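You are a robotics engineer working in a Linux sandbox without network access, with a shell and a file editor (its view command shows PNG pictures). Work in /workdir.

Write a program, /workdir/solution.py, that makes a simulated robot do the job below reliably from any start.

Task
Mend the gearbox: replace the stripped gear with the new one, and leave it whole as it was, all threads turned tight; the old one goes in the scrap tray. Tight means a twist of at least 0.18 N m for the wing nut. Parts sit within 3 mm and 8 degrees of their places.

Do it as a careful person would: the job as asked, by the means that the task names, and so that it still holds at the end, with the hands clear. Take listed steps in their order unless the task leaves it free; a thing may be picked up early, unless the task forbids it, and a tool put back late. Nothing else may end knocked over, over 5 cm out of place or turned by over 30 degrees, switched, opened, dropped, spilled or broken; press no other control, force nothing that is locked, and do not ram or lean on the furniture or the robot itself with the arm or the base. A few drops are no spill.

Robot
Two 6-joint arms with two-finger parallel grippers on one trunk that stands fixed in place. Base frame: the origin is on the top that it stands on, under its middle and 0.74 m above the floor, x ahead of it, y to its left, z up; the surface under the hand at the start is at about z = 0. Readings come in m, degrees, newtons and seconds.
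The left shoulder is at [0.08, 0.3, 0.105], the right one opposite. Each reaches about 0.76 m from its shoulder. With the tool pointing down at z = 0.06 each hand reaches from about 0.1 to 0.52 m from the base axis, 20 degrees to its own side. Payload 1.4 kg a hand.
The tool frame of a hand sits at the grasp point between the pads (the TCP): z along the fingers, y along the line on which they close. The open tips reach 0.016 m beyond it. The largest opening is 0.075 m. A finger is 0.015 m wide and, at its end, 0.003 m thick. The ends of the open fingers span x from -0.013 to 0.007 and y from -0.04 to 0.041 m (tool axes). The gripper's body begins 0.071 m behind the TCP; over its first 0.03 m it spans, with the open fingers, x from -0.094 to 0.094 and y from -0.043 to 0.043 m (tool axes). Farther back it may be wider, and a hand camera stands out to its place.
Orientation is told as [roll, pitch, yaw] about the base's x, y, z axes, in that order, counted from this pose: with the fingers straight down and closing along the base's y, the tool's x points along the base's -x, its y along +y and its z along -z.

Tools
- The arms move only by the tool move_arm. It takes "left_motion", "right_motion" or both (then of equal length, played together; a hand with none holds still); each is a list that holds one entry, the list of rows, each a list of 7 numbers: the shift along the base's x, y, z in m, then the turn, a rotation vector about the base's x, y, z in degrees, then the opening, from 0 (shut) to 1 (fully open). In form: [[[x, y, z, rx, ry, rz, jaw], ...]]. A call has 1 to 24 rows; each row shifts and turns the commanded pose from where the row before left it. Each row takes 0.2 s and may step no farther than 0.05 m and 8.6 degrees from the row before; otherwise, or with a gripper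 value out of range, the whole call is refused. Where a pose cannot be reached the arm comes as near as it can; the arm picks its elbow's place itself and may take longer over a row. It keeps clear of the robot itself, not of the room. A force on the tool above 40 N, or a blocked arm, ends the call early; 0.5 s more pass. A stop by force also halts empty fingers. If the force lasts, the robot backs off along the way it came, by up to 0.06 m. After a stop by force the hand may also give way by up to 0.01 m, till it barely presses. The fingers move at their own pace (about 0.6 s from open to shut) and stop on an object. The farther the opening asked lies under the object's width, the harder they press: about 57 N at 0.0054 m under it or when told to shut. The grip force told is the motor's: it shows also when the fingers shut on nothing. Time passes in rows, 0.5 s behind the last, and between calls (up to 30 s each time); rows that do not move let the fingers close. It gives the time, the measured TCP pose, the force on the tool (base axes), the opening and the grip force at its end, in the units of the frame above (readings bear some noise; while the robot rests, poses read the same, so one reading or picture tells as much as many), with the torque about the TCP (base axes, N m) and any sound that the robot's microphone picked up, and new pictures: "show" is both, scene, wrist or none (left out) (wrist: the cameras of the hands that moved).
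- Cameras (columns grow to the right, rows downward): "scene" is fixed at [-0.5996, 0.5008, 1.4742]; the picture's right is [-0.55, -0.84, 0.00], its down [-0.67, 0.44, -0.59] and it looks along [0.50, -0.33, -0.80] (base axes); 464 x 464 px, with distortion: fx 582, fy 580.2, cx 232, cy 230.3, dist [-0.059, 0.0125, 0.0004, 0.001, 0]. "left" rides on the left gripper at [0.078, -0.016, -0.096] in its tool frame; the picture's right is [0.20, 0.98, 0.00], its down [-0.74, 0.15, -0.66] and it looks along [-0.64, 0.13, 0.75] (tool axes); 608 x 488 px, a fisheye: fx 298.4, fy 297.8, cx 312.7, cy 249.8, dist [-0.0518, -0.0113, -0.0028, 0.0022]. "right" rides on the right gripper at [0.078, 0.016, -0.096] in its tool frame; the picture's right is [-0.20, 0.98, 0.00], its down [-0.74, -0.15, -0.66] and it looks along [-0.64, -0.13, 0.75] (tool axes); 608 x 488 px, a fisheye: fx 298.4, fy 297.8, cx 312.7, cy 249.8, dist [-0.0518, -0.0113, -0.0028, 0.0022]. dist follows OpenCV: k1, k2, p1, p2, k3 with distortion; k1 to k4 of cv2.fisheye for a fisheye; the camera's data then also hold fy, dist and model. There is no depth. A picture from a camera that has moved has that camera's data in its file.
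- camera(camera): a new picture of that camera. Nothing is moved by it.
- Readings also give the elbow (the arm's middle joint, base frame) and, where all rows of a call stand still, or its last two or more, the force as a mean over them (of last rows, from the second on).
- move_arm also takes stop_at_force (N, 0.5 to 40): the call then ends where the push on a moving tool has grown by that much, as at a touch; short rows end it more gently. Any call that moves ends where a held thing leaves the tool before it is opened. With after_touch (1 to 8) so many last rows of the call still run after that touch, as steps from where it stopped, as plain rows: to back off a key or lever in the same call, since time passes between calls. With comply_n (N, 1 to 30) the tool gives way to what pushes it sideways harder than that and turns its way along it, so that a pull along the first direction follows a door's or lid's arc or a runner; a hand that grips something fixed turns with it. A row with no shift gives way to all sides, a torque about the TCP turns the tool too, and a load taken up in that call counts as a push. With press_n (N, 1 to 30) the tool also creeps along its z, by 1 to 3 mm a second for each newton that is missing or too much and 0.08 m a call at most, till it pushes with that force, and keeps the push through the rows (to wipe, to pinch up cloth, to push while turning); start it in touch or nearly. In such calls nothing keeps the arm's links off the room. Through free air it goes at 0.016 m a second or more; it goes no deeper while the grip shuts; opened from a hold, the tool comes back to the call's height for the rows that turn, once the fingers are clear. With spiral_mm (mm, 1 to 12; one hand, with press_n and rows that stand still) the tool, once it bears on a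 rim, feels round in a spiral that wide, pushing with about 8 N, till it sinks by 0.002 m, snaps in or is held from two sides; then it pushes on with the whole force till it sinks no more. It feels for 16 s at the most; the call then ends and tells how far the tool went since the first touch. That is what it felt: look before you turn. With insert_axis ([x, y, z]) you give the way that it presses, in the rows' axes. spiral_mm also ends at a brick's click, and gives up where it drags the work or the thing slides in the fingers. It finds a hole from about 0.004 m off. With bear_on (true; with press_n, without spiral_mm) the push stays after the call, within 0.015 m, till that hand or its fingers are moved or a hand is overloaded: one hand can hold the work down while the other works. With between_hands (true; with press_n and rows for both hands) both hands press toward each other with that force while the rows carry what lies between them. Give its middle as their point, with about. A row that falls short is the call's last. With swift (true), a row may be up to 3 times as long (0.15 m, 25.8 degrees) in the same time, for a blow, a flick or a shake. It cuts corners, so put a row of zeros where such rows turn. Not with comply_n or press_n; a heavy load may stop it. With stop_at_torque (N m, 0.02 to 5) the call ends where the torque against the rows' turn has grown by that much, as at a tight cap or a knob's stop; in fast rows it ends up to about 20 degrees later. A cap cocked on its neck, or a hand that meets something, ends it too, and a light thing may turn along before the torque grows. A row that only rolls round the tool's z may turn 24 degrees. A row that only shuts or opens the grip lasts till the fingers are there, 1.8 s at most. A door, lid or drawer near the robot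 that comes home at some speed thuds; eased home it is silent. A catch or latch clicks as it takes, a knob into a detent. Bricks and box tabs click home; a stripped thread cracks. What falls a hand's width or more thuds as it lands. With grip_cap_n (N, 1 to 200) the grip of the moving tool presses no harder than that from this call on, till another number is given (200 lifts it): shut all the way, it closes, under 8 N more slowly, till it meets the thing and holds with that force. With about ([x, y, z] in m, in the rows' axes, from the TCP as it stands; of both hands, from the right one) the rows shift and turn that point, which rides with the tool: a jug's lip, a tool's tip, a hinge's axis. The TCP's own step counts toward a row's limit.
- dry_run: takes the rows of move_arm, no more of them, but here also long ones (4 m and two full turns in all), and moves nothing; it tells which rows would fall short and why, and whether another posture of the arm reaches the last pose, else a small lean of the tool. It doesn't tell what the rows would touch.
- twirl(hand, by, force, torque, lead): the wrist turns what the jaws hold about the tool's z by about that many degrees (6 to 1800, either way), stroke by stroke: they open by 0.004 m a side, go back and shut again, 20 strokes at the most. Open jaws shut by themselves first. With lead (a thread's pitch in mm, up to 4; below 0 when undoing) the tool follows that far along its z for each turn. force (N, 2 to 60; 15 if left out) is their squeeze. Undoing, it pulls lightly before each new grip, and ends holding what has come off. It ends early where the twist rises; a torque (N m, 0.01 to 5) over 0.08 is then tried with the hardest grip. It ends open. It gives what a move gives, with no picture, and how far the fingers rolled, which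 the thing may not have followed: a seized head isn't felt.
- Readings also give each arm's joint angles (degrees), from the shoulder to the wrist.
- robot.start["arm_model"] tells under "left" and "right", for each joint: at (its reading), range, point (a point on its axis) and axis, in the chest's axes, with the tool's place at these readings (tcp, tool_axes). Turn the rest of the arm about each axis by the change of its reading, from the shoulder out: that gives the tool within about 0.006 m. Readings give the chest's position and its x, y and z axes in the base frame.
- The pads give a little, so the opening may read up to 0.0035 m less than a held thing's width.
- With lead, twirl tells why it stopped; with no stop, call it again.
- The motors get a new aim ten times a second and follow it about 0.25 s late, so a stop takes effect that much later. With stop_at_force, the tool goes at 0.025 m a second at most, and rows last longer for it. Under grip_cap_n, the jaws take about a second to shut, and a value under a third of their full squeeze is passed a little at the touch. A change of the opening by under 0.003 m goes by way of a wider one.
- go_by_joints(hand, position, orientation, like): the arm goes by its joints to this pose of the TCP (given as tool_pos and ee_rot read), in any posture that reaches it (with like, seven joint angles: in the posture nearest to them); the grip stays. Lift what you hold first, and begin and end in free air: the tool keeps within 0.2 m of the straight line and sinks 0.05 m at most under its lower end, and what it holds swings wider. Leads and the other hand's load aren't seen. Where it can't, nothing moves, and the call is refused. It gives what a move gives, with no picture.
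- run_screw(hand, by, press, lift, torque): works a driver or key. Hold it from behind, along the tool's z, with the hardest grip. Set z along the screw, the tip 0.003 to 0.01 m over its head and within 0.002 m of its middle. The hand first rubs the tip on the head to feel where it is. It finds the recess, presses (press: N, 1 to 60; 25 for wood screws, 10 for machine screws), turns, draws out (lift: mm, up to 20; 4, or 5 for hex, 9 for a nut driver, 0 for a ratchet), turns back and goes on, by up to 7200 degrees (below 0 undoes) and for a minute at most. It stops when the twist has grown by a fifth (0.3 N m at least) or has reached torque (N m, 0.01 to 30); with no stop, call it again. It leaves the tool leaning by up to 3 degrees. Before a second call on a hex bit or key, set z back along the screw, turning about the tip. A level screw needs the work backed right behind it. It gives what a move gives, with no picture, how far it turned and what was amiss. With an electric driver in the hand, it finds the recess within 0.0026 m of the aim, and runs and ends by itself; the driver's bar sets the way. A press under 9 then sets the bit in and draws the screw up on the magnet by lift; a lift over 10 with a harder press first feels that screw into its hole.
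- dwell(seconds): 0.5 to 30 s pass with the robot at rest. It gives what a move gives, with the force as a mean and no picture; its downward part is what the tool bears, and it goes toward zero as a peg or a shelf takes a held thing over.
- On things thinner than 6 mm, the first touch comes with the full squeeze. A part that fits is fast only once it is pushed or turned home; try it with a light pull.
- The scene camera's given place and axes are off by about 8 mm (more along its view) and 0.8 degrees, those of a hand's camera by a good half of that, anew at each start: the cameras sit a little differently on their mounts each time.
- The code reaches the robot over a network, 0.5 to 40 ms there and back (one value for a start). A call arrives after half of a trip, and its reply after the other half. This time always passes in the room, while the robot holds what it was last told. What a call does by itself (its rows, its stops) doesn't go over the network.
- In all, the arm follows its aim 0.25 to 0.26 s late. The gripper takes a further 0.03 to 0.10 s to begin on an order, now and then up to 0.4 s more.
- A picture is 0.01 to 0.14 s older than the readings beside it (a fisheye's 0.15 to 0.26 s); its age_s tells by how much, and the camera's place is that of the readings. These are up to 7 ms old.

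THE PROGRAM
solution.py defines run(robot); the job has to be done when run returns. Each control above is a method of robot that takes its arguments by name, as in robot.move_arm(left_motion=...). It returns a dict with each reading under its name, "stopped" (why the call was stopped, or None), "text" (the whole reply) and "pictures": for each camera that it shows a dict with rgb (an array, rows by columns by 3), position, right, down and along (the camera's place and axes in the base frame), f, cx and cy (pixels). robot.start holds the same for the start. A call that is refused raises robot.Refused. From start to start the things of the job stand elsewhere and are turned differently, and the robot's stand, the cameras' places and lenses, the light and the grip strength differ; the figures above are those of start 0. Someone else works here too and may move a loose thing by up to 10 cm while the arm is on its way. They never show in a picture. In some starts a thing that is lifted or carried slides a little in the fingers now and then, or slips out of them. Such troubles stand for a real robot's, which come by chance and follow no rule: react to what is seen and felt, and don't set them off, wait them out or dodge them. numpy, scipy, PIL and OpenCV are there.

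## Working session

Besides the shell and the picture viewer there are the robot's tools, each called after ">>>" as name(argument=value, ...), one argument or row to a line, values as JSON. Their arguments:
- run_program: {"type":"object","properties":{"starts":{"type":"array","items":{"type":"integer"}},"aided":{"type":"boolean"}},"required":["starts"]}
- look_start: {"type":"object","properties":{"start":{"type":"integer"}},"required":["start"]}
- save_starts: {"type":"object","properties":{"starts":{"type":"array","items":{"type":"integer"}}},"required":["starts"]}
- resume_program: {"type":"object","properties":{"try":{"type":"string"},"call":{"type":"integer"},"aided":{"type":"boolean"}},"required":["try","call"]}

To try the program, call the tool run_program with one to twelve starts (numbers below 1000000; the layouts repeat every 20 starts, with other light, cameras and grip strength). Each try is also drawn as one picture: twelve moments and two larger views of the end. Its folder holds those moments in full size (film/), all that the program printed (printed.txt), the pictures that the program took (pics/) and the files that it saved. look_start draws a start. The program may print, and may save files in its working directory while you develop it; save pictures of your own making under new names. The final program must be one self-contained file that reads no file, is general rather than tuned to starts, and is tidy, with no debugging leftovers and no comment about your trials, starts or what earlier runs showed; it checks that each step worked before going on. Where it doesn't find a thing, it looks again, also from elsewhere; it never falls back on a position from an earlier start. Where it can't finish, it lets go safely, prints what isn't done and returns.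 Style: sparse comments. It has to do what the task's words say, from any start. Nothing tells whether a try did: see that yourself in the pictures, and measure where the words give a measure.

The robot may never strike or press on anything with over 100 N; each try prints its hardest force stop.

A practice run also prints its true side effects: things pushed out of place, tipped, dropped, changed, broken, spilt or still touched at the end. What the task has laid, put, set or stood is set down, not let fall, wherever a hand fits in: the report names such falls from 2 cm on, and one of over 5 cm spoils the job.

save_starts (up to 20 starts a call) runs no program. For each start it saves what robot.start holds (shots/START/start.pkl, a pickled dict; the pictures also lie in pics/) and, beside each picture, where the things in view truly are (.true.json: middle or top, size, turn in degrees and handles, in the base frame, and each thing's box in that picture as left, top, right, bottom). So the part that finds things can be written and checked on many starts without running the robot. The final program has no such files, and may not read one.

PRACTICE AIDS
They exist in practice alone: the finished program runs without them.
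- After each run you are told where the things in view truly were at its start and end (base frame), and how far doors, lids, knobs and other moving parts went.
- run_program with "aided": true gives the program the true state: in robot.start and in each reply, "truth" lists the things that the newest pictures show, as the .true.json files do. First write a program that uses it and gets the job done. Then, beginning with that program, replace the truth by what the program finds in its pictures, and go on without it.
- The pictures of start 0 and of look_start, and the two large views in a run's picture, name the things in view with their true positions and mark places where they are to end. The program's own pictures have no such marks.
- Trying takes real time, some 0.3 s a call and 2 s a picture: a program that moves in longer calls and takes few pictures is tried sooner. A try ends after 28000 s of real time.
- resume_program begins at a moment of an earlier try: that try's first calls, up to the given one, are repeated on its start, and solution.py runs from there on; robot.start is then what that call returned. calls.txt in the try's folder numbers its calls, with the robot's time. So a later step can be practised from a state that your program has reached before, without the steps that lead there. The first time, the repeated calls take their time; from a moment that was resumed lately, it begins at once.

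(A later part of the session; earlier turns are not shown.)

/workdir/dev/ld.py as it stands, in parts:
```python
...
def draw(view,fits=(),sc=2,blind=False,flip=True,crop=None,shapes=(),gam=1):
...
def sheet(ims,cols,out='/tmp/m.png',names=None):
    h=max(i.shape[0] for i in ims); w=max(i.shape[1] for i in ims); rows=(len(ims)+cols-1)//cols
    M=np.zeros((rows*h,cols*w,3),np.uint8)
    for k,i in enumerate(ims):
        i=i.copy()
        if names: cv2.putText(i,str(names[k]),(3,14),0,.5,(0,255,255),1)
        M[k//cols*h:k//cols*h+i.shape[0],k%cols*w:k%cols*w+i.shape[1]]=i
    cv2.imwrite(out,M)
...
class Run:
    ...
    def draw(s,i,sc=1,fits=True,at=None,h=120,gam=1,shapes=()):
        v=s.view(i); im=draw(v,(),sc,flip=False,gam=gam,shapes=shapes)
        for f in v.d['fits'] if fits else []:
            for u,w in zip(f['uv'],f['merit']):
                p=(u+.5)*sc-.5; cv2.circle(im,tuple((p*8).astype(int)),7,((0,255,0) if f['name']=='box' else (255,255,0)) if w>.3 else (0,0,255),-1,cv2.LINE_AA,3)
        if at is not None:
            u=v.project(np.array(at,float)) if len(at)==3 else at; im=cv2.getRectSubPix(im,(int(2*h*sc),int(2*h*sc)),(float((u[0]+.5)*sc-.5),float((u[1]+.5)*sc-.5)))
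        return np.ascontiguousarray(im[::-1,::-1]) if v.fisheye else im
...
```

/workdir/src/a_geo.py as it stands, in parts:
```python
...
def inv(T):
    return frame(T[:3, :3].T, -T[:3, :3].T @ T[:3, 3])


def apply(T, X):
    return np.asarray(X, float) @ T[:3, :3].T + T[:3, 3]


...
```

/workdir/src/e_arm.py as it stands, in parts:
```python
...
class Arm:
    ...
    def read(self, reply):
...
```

```bash
cd /workdir; grep -v " view " $(ls -td runs/*/ | head -1)dev.txt | cut -c1-200 | sed 's/  */ /g'
```

```text
556 move 3 [-0.42 -0.21 0.27 0.39 -0.13 0.42] [-3.4 1.6 -1.1 -0.3 0.6 1.1] [3.9, -1.4, -1.7] 
557 fit held 0.45 278 [ 0.44 0.02 -0.16 -0.11 0.23 0.21]
557 fit box 0.63 626 [-3.12 0.05 -1.25 0.17 0.34 -0.24]
557 swivel 20 12.351570689207035 20.903912918523773 [([0.301, 0.297, 0.125], 20.0, 16)]
558 move 1 [-0.07 0.32 0.05 0.37 -0.13 -0.73] [-1.8 0.6 -1.8 0.2 0.8 -0.8] [3.0, -0.3, -2.5] 
559 fit held 0.47 279 [-0.04 0.03 -0.01 -0.02 -0.07 -0.56]
559 fit box 0.63 625 [ 0.85 -0.17 0.3 -0. -0.07 0.06]
559 swivel 20 12.274712650488523 20.758536251899223 [([0.296, 0.298, 0.125], 21.0, 15)]
560 move 4 [-0.03 0.26 -0.37 -1.73 -0.02 -0.28] [10.6 0.1 -1.4 -0.1 -2.3 -0.3] [-4.1, -0.4, -8.4] 
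561 fit held 0.48 279 [-0.09 -0.1 0.11 0.16 0. 0.15]
561 fit box 0.7 674 [ 0.39 -0.39 -0.17 0.07 -0.09 -0.02]
561 swivel 0 10.984763866262861 2.354023151509322 [([0.277, 0.3, 0.124], 20.0, 8)]
562 move 1 [-0.02 -0.14 0.11 -1.23 -0.01 -0.37] [ 5.8 0.2 -1.2 -0.1 -1.6 -0.4] [-4.3, 0.7, -6.9] 
563 fit held 0.49 278 [ 0.03 0.19 0.08 -0.06 0.04 -0.53]
563 fit box 0.71 672 [-0.34 -0.3 -0.01 0.03 0.01 -0.04]
563 swivel 0 10.148900349440591 1.5412613737034322 [([0.283, 0.3, 0.124], 20.0, 7)]
564 move 2 [ 0.05 0.09 -0.11 -0.2 -0.18 -0.08] [ 1.5 -0.9 0. -0.2 -0.3 -0.2] [3.7, -1.5, -1.9] 
565 fit held 0.51 279 [-0.26 -0.13 -0.01 0.02 -0.16 0.15]
565 fit box 0.68 661 [ 1.44 0.51 0.21 0.02 -0.08 0.21]
565 swivel 6 2.9098239633337073 5.634411442557101 [([0.289, 0.3, 0.122], 20.0, 0)]
566 move 10 [ 0.12 -0.05 -0.07 0.14 0.39 0.21] [-0.4 0.5 0.7 0.4 -0.2 0.1] [-4.7, 3.7, -9.3] 
567 fit held 0.52 279 [ 0.1 0.08 -0.05 -0.2 -0.02 0.08]
567 fit box 0.71 375 [ 0.97 -0.16 -0.05 -0.09 -0.1 0.08]
568 move 2 [ 0.06 -0.27 0.32 0.21 0.03 0. ] [-2.2 1.4 0.1 0.2 0.2 -0.1] [3.8, -2.4, -2.2] 
569 fit held 0.55 279 [ 0.12 0.14 -0.03 -0.14 0.05 0.21]
569 fit box 0.69 385 [ 0.45 -0.34 0.21 -0.06 -0.05 0.04]
569 settle [-2.4 1.5 -1.9 -0.2 -0.5 -0.3]
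570 settle [ 0.3 -1.8 3.7 -0.8 -1.2 -0.4]
571 settle [-0.2 -1.2 2.9 -0.8 -1. -0.3]
572 settle [ 0.2 -0.3 1. -0.4 -0.8 0. ]
573 settle [-0. -0.2 1. -0.3 -0.7 0.1]
574 dip [-0.9 -0.3 4.4 -0.6 -1.1 0.2] [-2.8, 2.4, -6.4] 
575 fit held 0.58 278 [-1.7 2.23 -0.45 -2.21 -1.77 -0.44]
575 fit box 0.7 412 [ 0.22 0.13 0. -0.03 -0.02 0.08]
575 ENTER new gear [ 1.1 -0.7 116.4 -1.6 -0.6 -0.7]
576 move 10 [0.02 0.18 0.14 0.08 0.15 0.07] [-0.6 1. -1.5 0.4 0.2 0.1] [1.8, -0.4, -2.5] 
577 fit held 0.6 232 [-0.32 0.37 -0.01 -0.38 -0.34 -0.14]
577 fit box 0.64 464 [-0.09 -0.71 -0.29 -0.1 -0.12 -0.03]
577 settle [-0.7 0.3 -1.8 0.7 0.4 0.2]
578 settle [-0.9 0.8 -1.1 0.7 0.6 0.2]
580 move 6 [ 0.13 -0.22 0.5 -0.88 0.3 0.27] [ 1.3 -1.5 -1.3 -0.3 -0.8 0.2] [2.4, -1.2, 8.8] 
581 fit held 0.5 233 [ 0.03 -0.19 0.2 0.48 0.32 0. ]
581 fit box 0.64 439 [-1.73 1.74 0.51 0.09 0.15 -0.06]
581 SEAT new gear [-0.4 0.4 34. 0.7 1. -0.1] [([0.31, 0.1, 0.051], -30.0, 1)]
584 move 8 [-0.08 0.54 -0.38 1.08 -0.01 -0.03] [-2.1 2.7 -0.9 1. 1.1 0.1] [-4.0, 4.0, -3.6] 
585 fit box 0.7 802 [-0.5 -0.67 0.11 -0.02 0.01 0.02]
585 [([0.31, 0.1, 0.051], -30.0, 0)]
585 MARK gearin
586 move 15 [ 0.4 0.47 -0.64 1.17 -0. 0. ] [-1. -4.2 0.8 -0.5 1.1 -0.6] [-0.4, 0.3, 1.2] 
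587 fit box 0.0 0 [-0. -0. -0. 0. 0. 0.]
587 fit bearing 0.89 199 [ 57.52 332.44 0.88 0.21 -0.1 0. ]
588 move 5 [-0.31 0.19 -0.47 0.53 0.02 -0.02] [-1.2 2.4 1. -0.1 0.3 0.4] [-0.3, 0.2, 2.9] 
589 fit box 0.0 0 [-0. -0. -0. 0. 0. 0.]
589 fit bearing 0.82 199 [ 57.75 332.05 0.07 0.12 -0.27 0. ]
589 settle [-0.7 1.9 -2.8 -0.1 0.3 0.4]
590 settle [-0.4 1.3 -1.5 -0.1 0. 0.4]
591 settle [-0.1 2.1 -1.5 -0.2 -0.1 0.3]
594 fit held 0.79 153 [-0.88 -2.2 0.14 0.57 -0.96 0. ]
594 fit box 0.0 0 [-0. -0. -0. 0. 0. 0.]
595 move 4 [-0.11 -0.71 0.46 0.15 -0.06 0.03] [-2.6 -0.3 2.6 -0. -0.1 0.2] [0.4, 0.6, -3.4] 
596 move 15 [-0.41 -1.15 0.75 0.02 -0.19 -0.38] [-1.1 4.8 3.7 -0.5 -0.2 0.1] [-1.3, 1.3, -4.1] 
597 fit held 0.84 154 [-0.24 -0.18 -0.1 0.03 -0.24 0. ]
597 fit box 0.66 673 [ 0.06 -0.65 0.32 -0.02 0.03 -0.01]
598 move 1 [-0.08 -0.82 -0.3 0.26 -0.17 -0.11] [-0.5 0.6 5.9 -0.7 -0.6 -0. ] [5.1, -3.9, 3.0] 
599 fit held 0.84 153 [ 0.18 0.1 0.43 -0.21 0.37 0. ]
599 fit box 0.64 639 [ 1.26 -0.16 -0.07 -0.03 -0.11 0.07]
599 settle [ 0.5 0.6 3.2 -1.5 -1.6 0. ]
600 settle [-0.5 0.2 2.8 -1.3 -1.5 -0. ]
601 settle [-0.2 0.3 -0.3 -0.9 -1. 0. ]
602 settle [-0.4 -0. -0.4 -0.8 -0.9 0.1]
603 settle [-0.4 0.1 -0.3 -0.8 -0.9 0.2]
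604 settle [-0.4 0. -0.4 -0.9 -0.9 0.1]
606 dip [-0.8 0.1 4.2 -1.3 -1.6 0. ] [-4.2, 2.3, -2.2] 
607 fit held 0.84 153 [ 0.03 0.09 0.17 -0.14 0.1 0. ]
607 fit box 0.63 633 [-0.6 0.51 -0.02 0.04 0.09 -0.03]
607 ENTER bearing [ 0.7 -0.1 117.1 0.3 2.2 -59.8]
608 move 10 [ 0. 0.26 -0.42 0.08 -0.01 0.02] [ 1.1 -1.1 0.2 -0. -0. 0. ] [1.4, -2.7, 6.0] 
609 fit held 0.83 116 [-0.04 -0.04 0.34 -0.06 0.15 -0. ]
609 fit box 0.65 560 [-1.74 1.35 0.47 0.24 0.22 -0.06]
609 SEAT bearing [ 0.4 -0.2 68.7 -0.1 -0.1 -59.8] []
612 move 6 [-0.06 0.8 -0.62 0.18 -0.03 -0.03] [ 1.9 -1. -2. 0.3 0.4 0.1] [-4.5, 3.4, -3.5] 
613 fit box 0.7 839 [-0.92 -0.13 0.27 0.02 0.12 -0.04]
613 [([0.31, 0.1, 0.075], -92.0, 0)]
613 MARK bearingin
614 move 18 [ 0.45 1.46 -0.59 0.12 -0.52 0.52] [ 4.9 0.1 -2.4 -1.3 -0.1 -0.1] [2.0, 2.3, 1.6] 
615 fit box 0.0 0 [-0. -0. 0. 0. 0. 0.]
615 fit cover 0.67 426 [-173.74 381.52 0.67 -0.03 -0.01 59.96]
616 move 5 [ 0.03 -0.44 0.21 -0.08 0.21 0.27] [-0.4 -0.2 0.7 0.4 0.1 0.3] [-0.9, 1.1, 1.9] 
617 fit box 0.0 0 [-0. -0. 0. 0. 0. 0.]
617 fit cover 0.63 409 [-173.45 381.6 -0.13 -0.01 -0.13 59.94]
617 settle [ 0. 0. -3.1 0.4 0.1 0.3]
618 settle [-0.1 0.1 -0.2 1. -0.1 0.3]
620 fit held 0.63 342 [-0.88 -0.14 0.46 0.13 0.23 0.34]
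620 fit box 0.0 0 [-0. 0. 0. 0. 0. 0.]
621 move 4 [ 0.06 0.26 0.36 -0.52 -0. 0.03] [ 0.5 0.2 -2.6 -0.1 0. -0.1] [1.5, 0.4, -4.6] 
622 move 19 [-0.39 0.5 -0.48 -0.14 0.08 -0.47] [ 4.6 1.5 -1.1 -0. -0.1 0. ] [-5.5, 2.6, -6.2] 
623 fit held 0.57 342 [-0.56 0.34 0.2 -0.16 -0.13 -0.14]
623 fit box 0.65 324 [-0.19 -1.02 0.04 -0.15 0.02 -0.29]
624 move 2 [ 0.02 -0.37 0.6 -0.18 0.11 -0.26] [-1.3 1.4 -0.4 0.1 -0.1 -0.4] [-0.4, -0.8, -1.7] 
625 fit held 0.6 342 [-0.1 0.13 0.13 -0.05 0.01 -0. ]
625 fit box 0.68 344 [ 0.52 -0.28 0.07 -0.04 -0.07 0.03]
625 settle [-1.3 1.4 -2.7 -0.3 -0.8 -0.3]
626 settle [ 0.3 0.1 -0.7 -0.8 -1.2 -0.2]
627 settle [-0.1 -0.3 -0.8 -0.7 -1.2 -0.3]
628 settle [ 0.3 0.1 -0.7 -0.7 -1.2 -0.1]
629 settle [-0.3 -0.3 -0.8 -0.7 -1.2 -0.3]
630 settle [ 0.1 -0.1 -0.7 -0.7 -1.2 0. ]
632 dip [-1.1 0.4 6.6 -1.4 -2.3 -0.2] [-2.0, 0.3, -2.8] 
633 fit held 0.62 341 [-0.11 0.04 0.06 -0.03 -0.06 -0.02]
633 fit box 0.67 316 [0.11 0.21 0.08 0.02 0.01 0. ]
633 ENTER cover [ -0.1 0. 114.7 1.3 2.2 0.2]
634 move 6 [ 0.06 -0.59 0.02 0.09 0.03 -0.02] [-0.9 0.1 3.2 -0.3 -0.4 -0.1] [4.9, -2.9, -0.9] 
635 fit held 0.63 300 [-0.09 0.06 -0.14 0. -0.11 0.01]
635 fit box 0.67 368 [ 1.2 -0.28 0.63 -0.2 -0.14 0.01]
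635 settle [ 0.3 -0.2 4. -0.5 -0.5 -0.1]
636 settle [ 0.1 -0.4 4.5 -0.5 -0.5 -0.1]
638 move 5 [-0.02 -0.38 0.34 -0.77 -0.17 0.22] [ 1.6 -1.7 0.3 -0.7 -0.7 0.3] [0.2, 0.2, 7.8] 
639 fit held 0.54 264 [-0.32 0.22 0.18 -0.16 -0.13 -0.05]
639 fit box 0.59 361 [-1.95 1.31 -0.52 0.22 0.28 -0.11]
639 SEAT cover [ 0.1 0.6 56.4 0.3 0.3 -0.2] []
642 move 6 [-0.11 0.44 0.6 -0.07 -0.04 0.01] [-0.4 1.3 -4.7 0.5 0.9 0.2] [-5.4, 1.7, -2.4] 
643 fit box 0.57 778 [-0.98 0.93 -0.18 0.15 0.21 -0.33]
643 [([0.311, 0.1, 0.072], -90.0, 0)]
643 MARK coverin
643 real 384 sim 767.0
```

```bash
cd /workdir; cat > /tmp/a.py <<'E'
exec(open('dev/ld.py').read())
R=Run('014_start2')
def tcp(R,i,o=(0,0,.015)): v=R.views[i]; return apply(v['T']@inv(v['mount']),o)
ids=[i for i,v in enumerate(R.views) if v['n'] in (557,569,575,581,607,639)]
sheet([R.draw(i,1.7,True,tcp(R,i),150) for i in ids],3)
E
python /tmp/a.py
```

```text
(no output)
```

View /tmp/m.png

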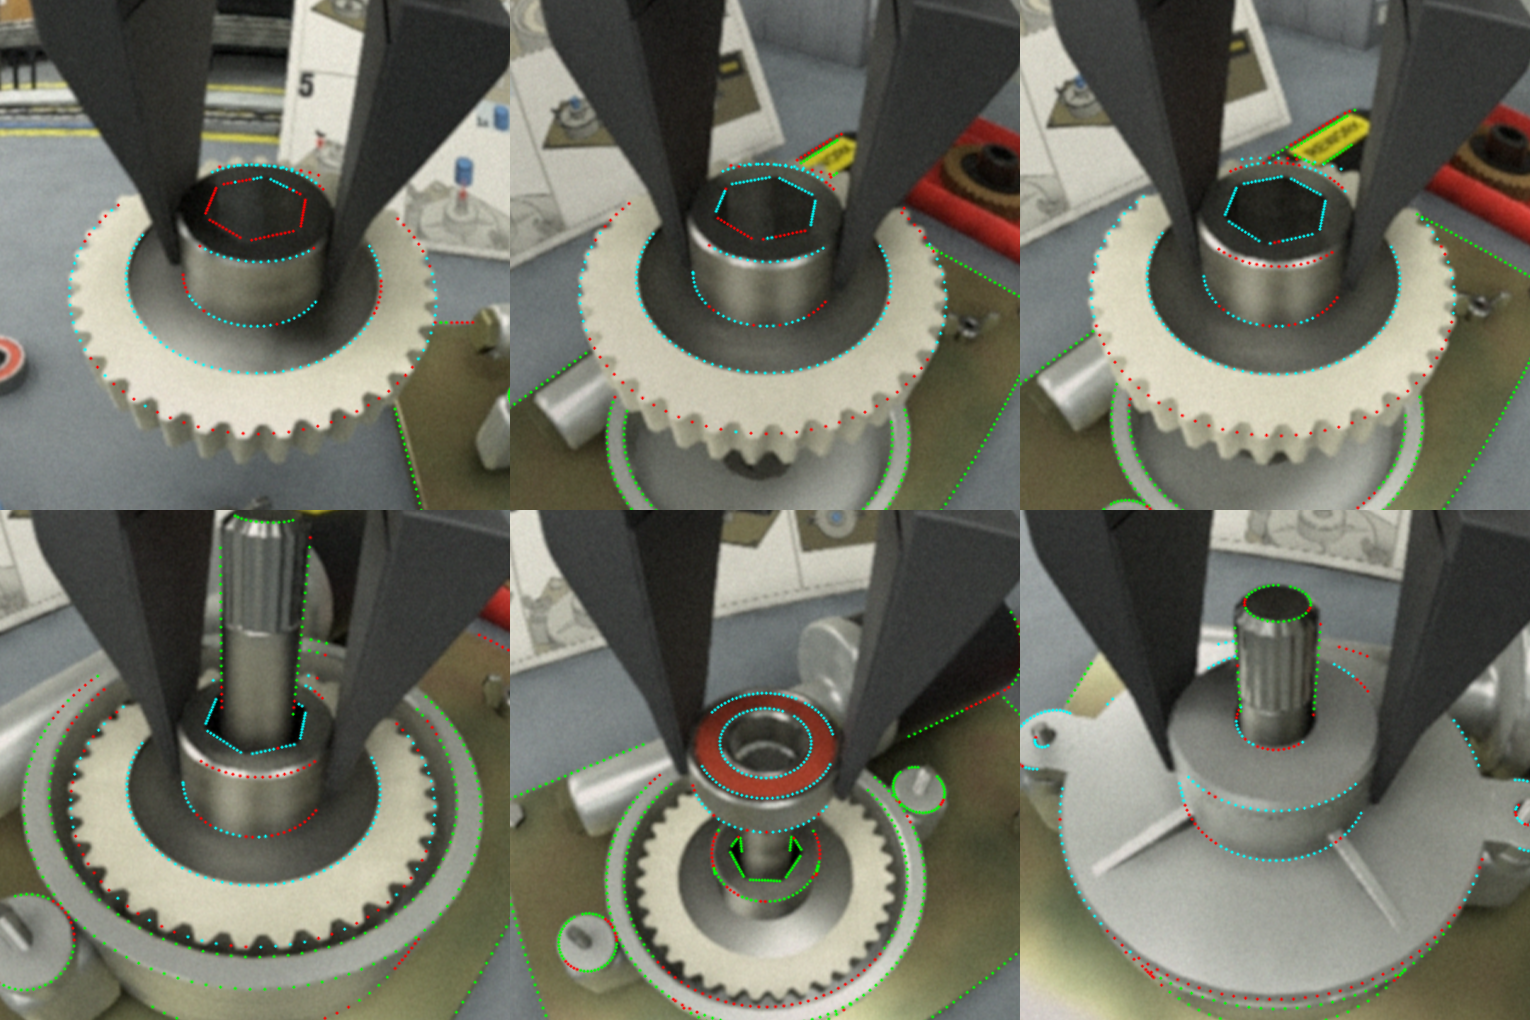

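```bash
cd /workdir; ls; ls src exp dev runs; wc -l src/*.py; cat src/a_geo.py
```

```text
dev
exp
lay.py
pics
runs
shots
solution.py
src
start0
dev:
ba.py
ba1.pkl
ba2.pkl
ba2.py
build.py
cam.py
dl.py
fing.pkl
fing.py
fit.py
gb.py
hooks.py
kin.py
ld.py
lib0.py
lib1.py
mont.py

exp:
e1.py
e2.py
e3.py
e4.py
e5.py
e6.py
e7.py
e8.py
e9.py
lib2.py

runs:
002_start1
003_start16
004_start16
004_start2
004_start4
004_start7
005_start13
005_start16
005_start19
005_start2
005_start5
005_start8
006_start2
007_start2
008_start2
009_start2
010_start0
010_start1
010_start3
010_start4
011_start2
012_start2
013_start2
014_start2

src:
a_geo.py
b_see.py
c_shapes.py
d_find.py
e_arm.py
f_job.py
  153 src/a_geo.py
  209 src/b_see.py
  160 src/c_shapes.py
  123 src/d_find.py
  287 src/e_arm.py
  298 src/f_job.py
 1230 total
"""Mend the gearbox: strip it, scrap the old gear, fit the new one and build it up again.

World frame: origin on the table under the gearbox shaft, z up, the wing nuts along y, the motor toward -y.
Poses are 4x4 matrices; lengths are in metres and angles in radians unless a name says otherwise.
"""
import cv2
import numpy as np
from scipy.ndimage import gaussian_filter1d, uniform_filter1d
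from scipy.spatial import ConvexHull
from scipy.spatial.transform import Rotation

DEG = np.pi / 180
UP = np.array([0., 0., 1.])
DOWN = np.diag([-1., 1., -1.])


# ---------------------------------------------------------------- geometry

def rot(v):
    return cv2.Rodrigues(np.asarray(v, float))[0]


def rotvec(R):
    return Rotation.from_matrix(R).as_rotvec()


def frame(R=None, p=None):
    T = np.eye(4)
    if R is not None:
        T[:3, :3] = R
    if p is not None:
        T[:3, 3] = p
    return T


def place(x=0., y=0., z=0., yaw=0.):
    return frame(rot([0, 0, yaw]), [x, y, z])


def hand(p, yaw, tilt=0.):
    """A tool's pose with the fingers tilted from straight down toward yaw."""
    return frame(rot([0, 0, yaw]) @ rot([0, -tilt, 0]) @ DOWN, p)


def inv(T):
    return frame(T[:3, :3].T, -T[:3, :3].T @ T[:3, 3])


def apply(T, X):
    return np.asarray(X, float) @ T[:3, :3].T + T[:3, 3]


def exp(x):
    return frame(rot(x[3:]), x[:3])


def log(T):
    return np.r_[T[:3, 3], rotvec(T[:3, :3])]


def blend(A, B, t):
    R = rot(t * rotvec(B[:3, :3] @ A[:3, :3].T)) @ A[:3, :3]
    return frame(R, A[:3, 3] + t * (B[:3, 3] - A[:3, 3]))


def raised(T, dz):
    return place(z=dz) @ T


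def yaw_of(T):
    return np.arctan2(T[1, 0] - T[0, 1], T[0, 0] + T[1, 1])


def heading(tool):
    return yaw_of(tool @ frame(DOWN))


def lean_of(T):
    return np.arccos(np.clip(T[2, 2], -1, 1))


def wrap(a, period=2 * np.pi):
    return (a + period / 2) % period - period / 2


def norm(v):
    return float(np.linalg.norm(v))


def skew(v):
    return np.array([[0, -v[2], v[1]], [v[2], 0, -v[0]], [-v[1], v[0], 0]])


def adjoint(T):
    """Maps a small motion given in frame T to the frame that T is given in."""
    R = T[:3, :3]
    return np.block([[R, skew(T[:3, 3]) @ R], [np.zeros((3, 3)), R]])


def spread(shift, turn_deg):
    """Covariance of a pose."""
    return np.diag(np.r_[np.ones(3) * shift, np.ones(3) * turn_deg * DEG] ** 2)


def grid(*axes):
    return np.stack(np.meshgrid(*axes, indexing='ij'), -1).reshape(-1, len(axes))


def span(half, step):
    return np.arange(-round(half / step), round(half / step) + 1) * step


class Chain:
    """The kinematics of an arm as its motors read it."""
    JOINTS = [0, 1, 3, 4, 5, 6]

    def __init__(self, start, side):
        m = start['arm_model'][side]
        chest = np.array(start['chest position'])
        self.q0 = np.radians(m['at'])[self.JOINTS]
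        self.limits = np.radians(m['range'])[self.JOINTS]
        self.points = np.array(m['point'])[self.JOINTS] + chest
        self.axes = np.array(m['axis'])[self.JOINTS]
        self.axes /= np.linalg.norm(self.axes, axis=1)[:, None]
        self.tool = frame(Rotation.from_matrix(np.transpose(m['tool_axes'])).as_matrix(), m['tcp'] + chest)

    def walk(self, q):
        R, t, axes, points = np.eye(3), np.zeros(3), [], []
        for axis, point, turn in zip(self.axes, self.points, q - self.q0):
            axes.append(R @ axis)
            points.append(R @ point + t)
            R = rot(axes[-1] * turn) @ R
            t = points[-1] - R @ point
        T = frame(R, t) @ self.tool
        return T, np.vstack([np.cross(axes, T[:3, 3] - points).T, np.transpose(axes)])

    def pose(self, q):
        return self.walk(q)[0]

    def solve(self, T, q):
        for _ in range(25):
            S, J = self.walk(q)
            e = np.r_[T[:3, 3] - S[:3, 3], cv2.Rodrigues(T[:3, :3] @ S[:3, :3].T)[0].ravel()]
            if np.abs(e).max() < 2e-5:
                return q
            d = np.linalg.solve(J.T @ J + 1e-6 * np.eye(6), J.T @ e)
            q = q + d * min(1, .4 / np.abs(d).max())
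        return None

    def room(self, q):
        return min((q - self.limits[:, 0]).min(), (self.limits[:, 1] - q).min())
```

```bash
cd /workdir; cat src/b_see.py src/c_shapes.py
```

```text
# ---------------------------------------------------------------- pictures

class View:
    """A picture with its lens; T is the camera's pose in the world once that is known."""

    def __init__(self, data):
        self.rgb = np.ascontiguousarray(data['rgb'])
        R = Rotation.from_matrix(np.array([data['right'], data['down'], data['along']], float).T).as_matrix()
        self.T = frame(R, data['position'])
        self.f = np.array([data['f'], data.get('fy', data['f'])])
        self.c = np.array([data['cx'], data['cy']], float)
        self.k = np.r_[data.get('dist', []), np.zeros(5)]
        self.fisheye = data.get('model') == 'fisheye'
        h, w = self.rgb.shape[:2]
        self.blind, self.busy = np.ones((h, w), np.uint8), None
        self.blind[4:-4, 4:-4] = 0
        if self.fisheye:
            v, u = np.mgrid[:h, :w]
            self.blind[np.hypot(u - w / 2, v - h / 2) > w / 2 - 14] = 1
        self.smooth = cv2.GaussianBlur(self.rgb.astype(np.float32), (0, 0), .6)
        self.tones = self.smooth @ np.array([[1 / 3, .5, .7], [1 / 3, .5, -.7], [1 / 3, -1, 0]], np.float32)

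    def pixels(self, X):
        """Pixels of points given in the camera's frame."""
        k = self.k
        if self.fisheye:
            r = np.hypot(X[..., 0], X[..., 1]) + 1e-12
            t = np.minimum(np.arctan2(r, X[..., 2]), 1.5)
            t2 = t * t
            m = X[..., :2] * (t * (1 + t2 * (k[0] + t2 * (k[1] + t2 * (k[2] + t2 * k[3])))) / r)[..., None]
        else:
            z = np.maximum(X[..., 2], 1e-3)
            x, y = X[..., 0] / z, X[..., 1] / z
            r2 = np.minimum(x * x + y * y, 1.5)
            g = 1 + r2 * (k[0] + r2 * (k[1] + r2 * k[4]))
            m = np.stack([x * g + 2 * k[2] * x * y + k[3] * (r2 + 2 * x * x),
                          y * g + k[2] * (r2 + 2 * y * y) + 2 * k[3] * x * y], -1)
        return m * self.f + self.c

    def project(self, X):
        return self.pixels(apply(inv(self.T), X))

    def sample(self, image, uv):
        flat = uv.reshape(-1, 2).astype(np.float32)
        rows = np.resize(flat, (len(flat) // 1024 + 1, 1024, 2))
        out = cv2.remap(image, rows, None, cv2.INTER_LINEAR, borderMode=cv2.BORDER_REPLICATE)
        return out.reshape(-1, *image.shape[2:])[:len(flat)].reshape(*uv.shape[:-1], *image.shape[2:])

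    def shows(self, uv):
        h, w = self.blind.shape
        return self.blind[np.clip(uv[..., 1], 0, h - 1).astype(int), np.clip(uv[..., 0], 0, w - 1).astype(int)] == 0

    def block(self, X, grow=3):
        """Blinds the picture behind the convex body with these corners, given in the camera's frame."""
        t = np.linspace(0, .5, 5)[:, None, None, None]
        hull = cv2.convexHull(self.pixels(X[:, None] * t + X[None] * (1 - t)).reshape(-1, 2).round().astype(np.int32))
        cv2.fillConvexPoly(self.blind, hull, 1)
        cv2.polylines(self.blind, [hull], True, 1, 2 * grow)


def segment(a, b, step=.001, sense=None):
    a, b = np.array(a, float), np.array(b, float)
    n = max(6, int(norm(b - a) / step))
    return a + (b - a) * (np.arange(n)[:, None] + .5) / n, np.tile((b - a) / norm(b - a), (n, 1)), sense


def outline(corners, step=.001, sense=None):
    return [segment(a, b, step, sense) for a, b in zip(corners, np.roll(corners, -1, 0))]


def circle(r, z, at=(0, 0), step=.0008, sense=None, arc=(0, 360)):
    a = np.linspace(*arc, max(16, int((arc[1] - arc[0]) * DEG * r / step)), endpoint=False) * DEG
    return np.c_[at[0] + r * np.cos(a), at[1] + r * np.sin(a), z + 0 * a], np.c_[-np.sin(a), np.cos(a), 0 * a], sense


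def moved(curves, T):
    return [(apply(T, X), D @ T[:3, :3].T, sense) for X, D, sense in curves]


class Drum:
    """A cylinder or cone about the z axis of frame T."""

    def __init__(self, r, z0, z1, T=np.eye(4), top=None):
        self.r0, self.r1, self.z0, self.z1, self.T = r, r if top is None else top, z0, z1, T

    def radius(self, z):
        return self.r0 + (self.r1 - self.r0) * (z - self.z0) / (self.z1 - self.z0)

    def hides(self, eye, X, margin):
        o = apply(inv(self.T), eye)
        d = apply(inv(self.T), X) - o
        dz = np.where(np.abs(d[:, 2]) < 1e-9, 1e-9, d[:, 2])
        a, b = (self.z0 - margin - o[2]) / dz, (self.z1 + margin - o[2]) / dz
        lo, hi = np.maximum(np.minimum(a, b), 0), np.minimum(np.maximum(a, b), 1)
        P = o + d * np.clip(-(d[:, :2] @ o[:2]) / ((d[:, :2] ** 2).sum(1) + 1e-12), lo, hi)[:, None]
        return (lo < hi) & (np.hypot(P[:, 0], P[:, 1]) < self.radius(np.clip(P[:, 2], self.z0, self.z1)) + margin)

    def sides(self, eye, step=.001, sense=None):
        o = apply(inv(self.T), eye)
        ratio = self.radius(o[2]) / np.hypot(o[0], o[1])
        out = []
        for s in (1, -1) if abs(ratio) < .98 else ():
            a = np.arctan2(o[1], o[0]) + s * np.arccos(ratio)
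            ends = [[r * np.cos(a), r * np.sin(a), z] for r, z in ((self.r0, self.z0), (self.r1, self.z1))]
            out.append(segment(*ends[::s], step, sense))
        return moved(out, self.T)


class Block:
    """The convex hull of some corners."""

    def __init__(self, corners):
        self.faces = ConvexHull(corners).equations

    def hides(self, eye, X, margin):
        normals = self.faces[:, :3]
        rate = (X - eye) @ normals.T
        rate = np.where(np.abs(rate) < 1e-12, 1e-12, rate)
        t = (margin - normals @ eye - self.faces[:, 3]) / rate
        return np.maximum(np.where(rate < 0, t, 0).max(1), 0) < np.minimum(np.where(rate > 0, t, 1).min(1), 1)


class Placed:
    """A shape at pose T."""

    def __init__(self, shape, T):
        self.shape, self.T = shape, T

    def curves(self, eye):
        return moved(self.shape.curves(apply(inv(self.T), eye)), self.T)

    def hides(self, eye, X, margin):
        eye, X = apply(inv(self.T), eye), apply(inv(self.T), X)
        return np.any([solid.hides(eye, X, margin) for solid in self.shape.solids], 0)


def corners(xs, ys, zs):
    return np.array([[x, y, z] for x in xs for y in ys for z in zs], float)


class Edges:
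    """The steps in the picture across the edges of a shape that stands at pose C in the camera's frame."""
    POOL = 5

    def __init__(self, view, shape, C, reach, others=()):
        curves = shape.curves(inv(C)[:3, 3])
        X, D = np.vstack([c[0] for c in curves]), np.vstack([c[1] for c in curves])
        curve = np.concatenate([np.full(len(c[0]), i) for i, c in enumerate(curves)])
        Xc = apply(C, X)
        uv = view.pixels(Xc)
        ok = view.shows(uv)
        for solid, margin in [(Placed(shape, C), -.0003), *((other, .0005) for other in others)]:
            ok[ok] = ~solid.hides(np.zeros(3), Xc[ok], margin)
        run = np.cumsum(np.r_[True, (curve[1:] != curve[:-1]) | (ok[1:] != ok[:-1])])[ok]
        X, D, Xc, uv, curve = X[ok], D[ok], Xc[ok], uv[ok], curve[ok]
        half = self.POOL // 2
        keep = np.arange(half, len(X) - half)
        keep = keep[run[keep - half] == run[keep + half]][::half]
        self.count = len(keep)
        if not self.count:
            return
        along = view.pixels(apply(C, X + D * 1e-4)) - uv
        normal = np.c_[along[:, 1], -along[:, 0]] / (np.linalg.norm(along, axis=1)[:, None] + 1e-12)
        ds = .5 if reach < 7 else 1.
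        s = np.arange(-reach - 2, reach + 2.1, ds)
        tones = uniform_filter1d(view.sample(view.tones, uv[:, None] + s[:, None] * normal[:, None]), self.POOL, 0)[keep]
        slope = gaussian_filter1d(tones, .7 / ds, axis=1, order=1, mode='nearest') / ds
        step = np.linalg.norm(slope, axis=2)
        self.X, self.uv, self.normal, self.curve = X[keep], uv[keep], normal[keep], curve[keep]
        for i, (_, _, sense) in enumerate(curves):
            if sense is not None:
                step[self.curve == i] = np.maximum(slope[self.curve == i] @ np.float32(sense), 0)
        a, b, c = step[:, :-2], step[:, 1:-1], step[:, 2:]
        self.offset = s[1:-1] + ds * np.clip(.5 * (a - c) / np.minimum(a - 2 * b + c, -1e-9), -.5, .5)
        peak = np.where((b > a) & (b >= c) & (np.abs(s[1:-1]) <= reach), b, 0) / (tones[:, 1:-1, 0] + 25)
        self.merit = peak ** 2 / (peak ** 2 + .02 ** 2) * np.sqrt(peak / (peak.max(1, keepdims=True) + 1e-9))
        rate = np.stack([((view.pixels(Xc[keep] + e * 1e-5) - self.uv) * self.normal).sum(1) for e in C[:3, :3].T], 1)
        self.J = np.c_[rate, np.cross(self.X, rate)] / 1e-5

    def match(self, x, sigma):
        merit = self.merit / (1 + ((self.offset - (self.J @ x)[:, None]) / sigma) ** 2) ** 2
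        best = np.arange(self.count), merit.argmax(1)
        return self.offset[best], merit[best]


class Fit:
    """Pulls a shape onto the picture's edges. In the camera's frame, C0 and cov tell where it is expected
    and others are what may hide it."""

    def __init__(self, view, shape, C0, cov, others=(), sigmas=(4, 2, 1.2, 1.2), start=None):
        prior = np.linalg.inv(cov)
        self.C, self.score, self.count, self.cov = C0 if start is None else start, 0., 0, cov
        for sigma in sigmas:
            edges = self.edges = Edges(view, shape, self.C, int(2 * sigma + 2), others)
            if edges.count < 6:
                self.score = 0.
                return
            x, x0 = np.zeros(6), log(inv(C0) @ self.C)
            for _ in range(6):
                offset, weight = edges.match(x, sigma)
                weight = weight * .3 / max(1, sigma / 2) ** 2
                self.info = edges.J.T @ (edges.J * weight[:, None])
                x = np.linalg.solve(self.info + prior, edges.J.T @ (weight * offset) - prior @ x0)
            self.C = self.C @ exp(x)
            self.merit = edges.match(x, 1.2)[1]
            self.score, self.count = self.merit.mean(), edges.count
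        self.cov = np.linalg.inv(self.info + prior)


# ---------------------------------------------------------------- shapes

class Fingers:
    """The fingers in the tool's frame; a point is (x, distance outward from the pad, z)."""
    TIP, HEEL = (.0068, .0002, .016), (-.0061, -.0003, .0145)
    FRONT = [(.0068, .0028, .016), (.007, .0076, -.0115), (.007, .0208, -.0431)]
    ROOT = (-.0527, .0024, -.0378)
    solids = []

    def __init__(self, width):
        self.width = width

    def points(self, side, *points):
        return np.array([[x, side * (self.width / 2 + t), z] for x, t, z in points])

    def curves(self, eye):
        out = []
        for s in (1, -1):
            line = [self.TIP, *self.FRONT]
            if s * eye[1] < self.width / 2 - .004:
                line = [self.ROOT, self.HEEL, *line]
            P = self.points(s, *line)
            out += [segment(*(a, b)[::s], .001, (1, 0, 0)) for a, b in zip(P, P[1:])]
        return out

    def bodies(self):
        out = [corners((-.075, -.004), (-.056, .056), (-.1, -.06))]
        for s in (1, -1):
            tip, kink, knuckle = self.FRONT
            waist = [kink, (.007, 0, -.0115), (-.029, 0, -.0115), (-.029, .005, -.0115)]
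            out.append(self.points(s, self.TIP, self.HEEL, tip, *waist))
            out.append(self.points(s, *waist, knuckle, self.ROOT, (.007, .004, -.043), (-.053, .02, -.04),
                                   (.005, .027, -.055), (-.015, .003, -.07), (-.015, .022, -.065)))
        return out


def mount(side):
    s, z = (1, -.0953) if side == 'left' else (-1, -.0962)
    axes = [[.2034 * s, .9791, -.0006 * s], [-.739, .1533 * s, -.656], [-.6425, .1335 * s, .7546]]
    return frame(Rotation.from_matrix(np.transpose(axes)).as_matrix(), [.0783, -.0164 * s, z])


PAD = np.array([-.001, 0, .009])
LYING = np.array([[0, 1, 0], [0, 0, 1], [1, 0, 0.]])
PLATE = (-.0848, .1147), (-.2, .1152)
PLATE_TOP = .0106
STUDS = [(0, .073), (0, -.073)]


SHAFT_TOP, STUD_TOP = .1212, .07
DARKER, REDDER, BLUER = np.array([-1, 0, 0]), np.array([0, 0, 1.3]), np.array([0, -1.3, 0])


class Shaft:
    solids = [Drum(.0084, .03, SHAFT_TOP - .002), *[Drum(.003, .055, STUD_TOP, place(*at)) for at in STUDS]]


class Gearbox:
    """The housing on its plate, with the parts that sit on it."""

    def __init__(self, parts=()):
        self.parts = [Placed(part, part.seat) for part in parts]
        self.covered = any(isinstance(part, Cover) for part in parts)
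        self.housing = Drum(.0602, PLATE_TOP, .05)
        self.motor = Drum(.0351, -.185, -.088, frame(LYING, (.0705, 0, .0466)))
        self.solids = [self.housing, *Shaft.solids, self.motor, Drum(.039, -.088, -.075, self.motor.T),
                       Drum(.015, -.075, .06, frame(LYING, (.068, 0, .04))), Drum(.061, .05, .056),
                       Block(corners((-.012, .012), (-.085, .085), (PLATE_TOP, .055))), *self.parts]

    def curves(self, eye):
        (x0, x1), (y0, y1) = PLATE
        rim = np.array([(x0, y0), (x1, y0), (x1, y1), (x0, y1)])
        out = []
        for a, b in zip(rim, np.roll(rim, -1, 0)):
            z = .0066 if np.array([b[1] - a[1], a[0] - b[0]]) @ (eye[:2] - a) > 0 else PLATE_TOP
            out.append(segment([*a, z], [*b, z], .002, -BLUER))
        out += [circle(.0602, PLATE_TOP, step=.0019), *self.housing.sides(eye, .0015), *self.motor.sides(eye, .002),
                *moved([circle(.0351, -.185, step=.0022)], self.motor.T),
                *outline(corners((.06, .0808), (-.1681, -.1071), [.0832])[[0, 2, 3, 1]], .0014),
                *Shaft.solids[0].sides(eye), circle(.0063, SHAFT_TOP, step=.0005)]
        if not self.covered:
            out += [circle(r, .056, step=.0014) for r in (.061, .054)]
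            out += [circle(.0115, .056, at, .0007) for at in STUDS]
        return out + [curve for part in self.parts if part.shape.landmark for curve in part.curves(eye)]


class Part:
    """A loose part: its frame lies at the middle of its underside, and it looks the same after a turn of period.

    It is held with the fingertips at height tip, where the fingers read width.
    """
    period, landmark, weight = 0., True, 0.

    def __init__(self, name, seat):
        self.name, self.seat, self.pose = name, seat, seat

    def grasp(self, yaw, tilt):
        """The tool's pose in the part's frame."""
        height = self.tip + .007 * np.cos(tilt) + .0078 * np.sin(tilt)
        return hand([0, 0, height], yaw, tilt) @ frame(p=-PAD)


class Cap(Part):
    height, radius, tip, width, opening = .032, .0135, .006, .0254, .05
    solids = [Drum(.0135, 0, .032)]

    def curves(self, eye):
        return [circle(.0135, .032, step=.0007), circle(.0135, .0013, step=.0007, sense=BLUER),
                *self.solids[0].sides(eye, .0008, BLUER)]


class Nut(Part):
    height, radius, tip, width, opening = .02, .019, .0025, .0139, .036
    period, landmark = np.pi, False
    WING = [(.007, .0115), (.011, .02), (.0172, .02), (.0188, .0147), (.0139, .0052), (.008, .003)]
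    solids = [Drum(.0079, 0, .0107), Block([[x, y, z] for y, z in WING for x in (-.0018, .0018)]),
              Block([[x, -y, z] for y, z in WING for x in (-.0018, .0018)])]

    def curves(self, eye):
        out = [circle(.0032, .0107, step=.0003, sense=DARKER), circle(.0081, .0107, step=.0005),
               circle(.0077, 0, step=.0005), *self.solids[0].sides(eye, .0005)]
        for x, s in grid((-.0018, .0018), (-1, 1)):
            P = [[x, s * y, z] for y, z in self.WING]
            out += [segment(a, b, .0005) for a, b in zip(P, P[1:])]
        return out


class Cover(Part):
    height, radius, tip, width, opening = .0312, .085, .013, .0505, .072
    period, weight = np.pi, 1.5
    solids = [Drum(.0254, .008, .0312), Drum(.0604, 0, .008), *[Drum(.012, 0, .0077, place(*at)) for at in STUDS]]

    def curves(self, eye):
        out = [circle(.0254, .0312), circle(.00925, .0312, step=.0006), circle(.0254, .0082), *self.solids[0].sides(eye)]
        for turn, at in zip((0, 180), STUDS):
            out += [circle(.0604, .008, step=.0013, arc=(turn - 78, turn + 78)),
                    circle(.0121, .008, at, .0007, arc=(turn - 25, turn + 205)), circle(.0036, .008, at, .0005)]
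        return out


class Bearing(Part):
    height, radius, tip, width, opening = .012, .02, .002, .0383, .06
    solids = [Drum(.02, 0, .012)]

    def curves(self, eye):
        return [circle(.0174, .0124, step=.0006, sense=REDDER), circle(.0115, .0124, step=.0006, sense=-REDDER),
                circle(.02, .0013), *self.solids[0].sides(eye, .0006)]


class Gear(Part):
    height, radius, tip, width, opening = .036, .05, .02, .0376, .056
    period, weight = np.pi / 3, 5.
    solids = [Drum(.019, .014, .0355), Drum(.048, 0, .014)]

    def curves(self, eye):
        bore = [[.013 * np.cos(a), .013 * np.sin(a), .036] for a in np.arange(6) * self.period]
        return [circle(.0341, .016, step=.001, sense=DARKER), circle(.0495, .016, step=.00155), circle(.019, .0357),
                circle(.019, .014), *self.solids[0].sides(eye, .0008), *outline(bore, .0005, DARKER)]
```

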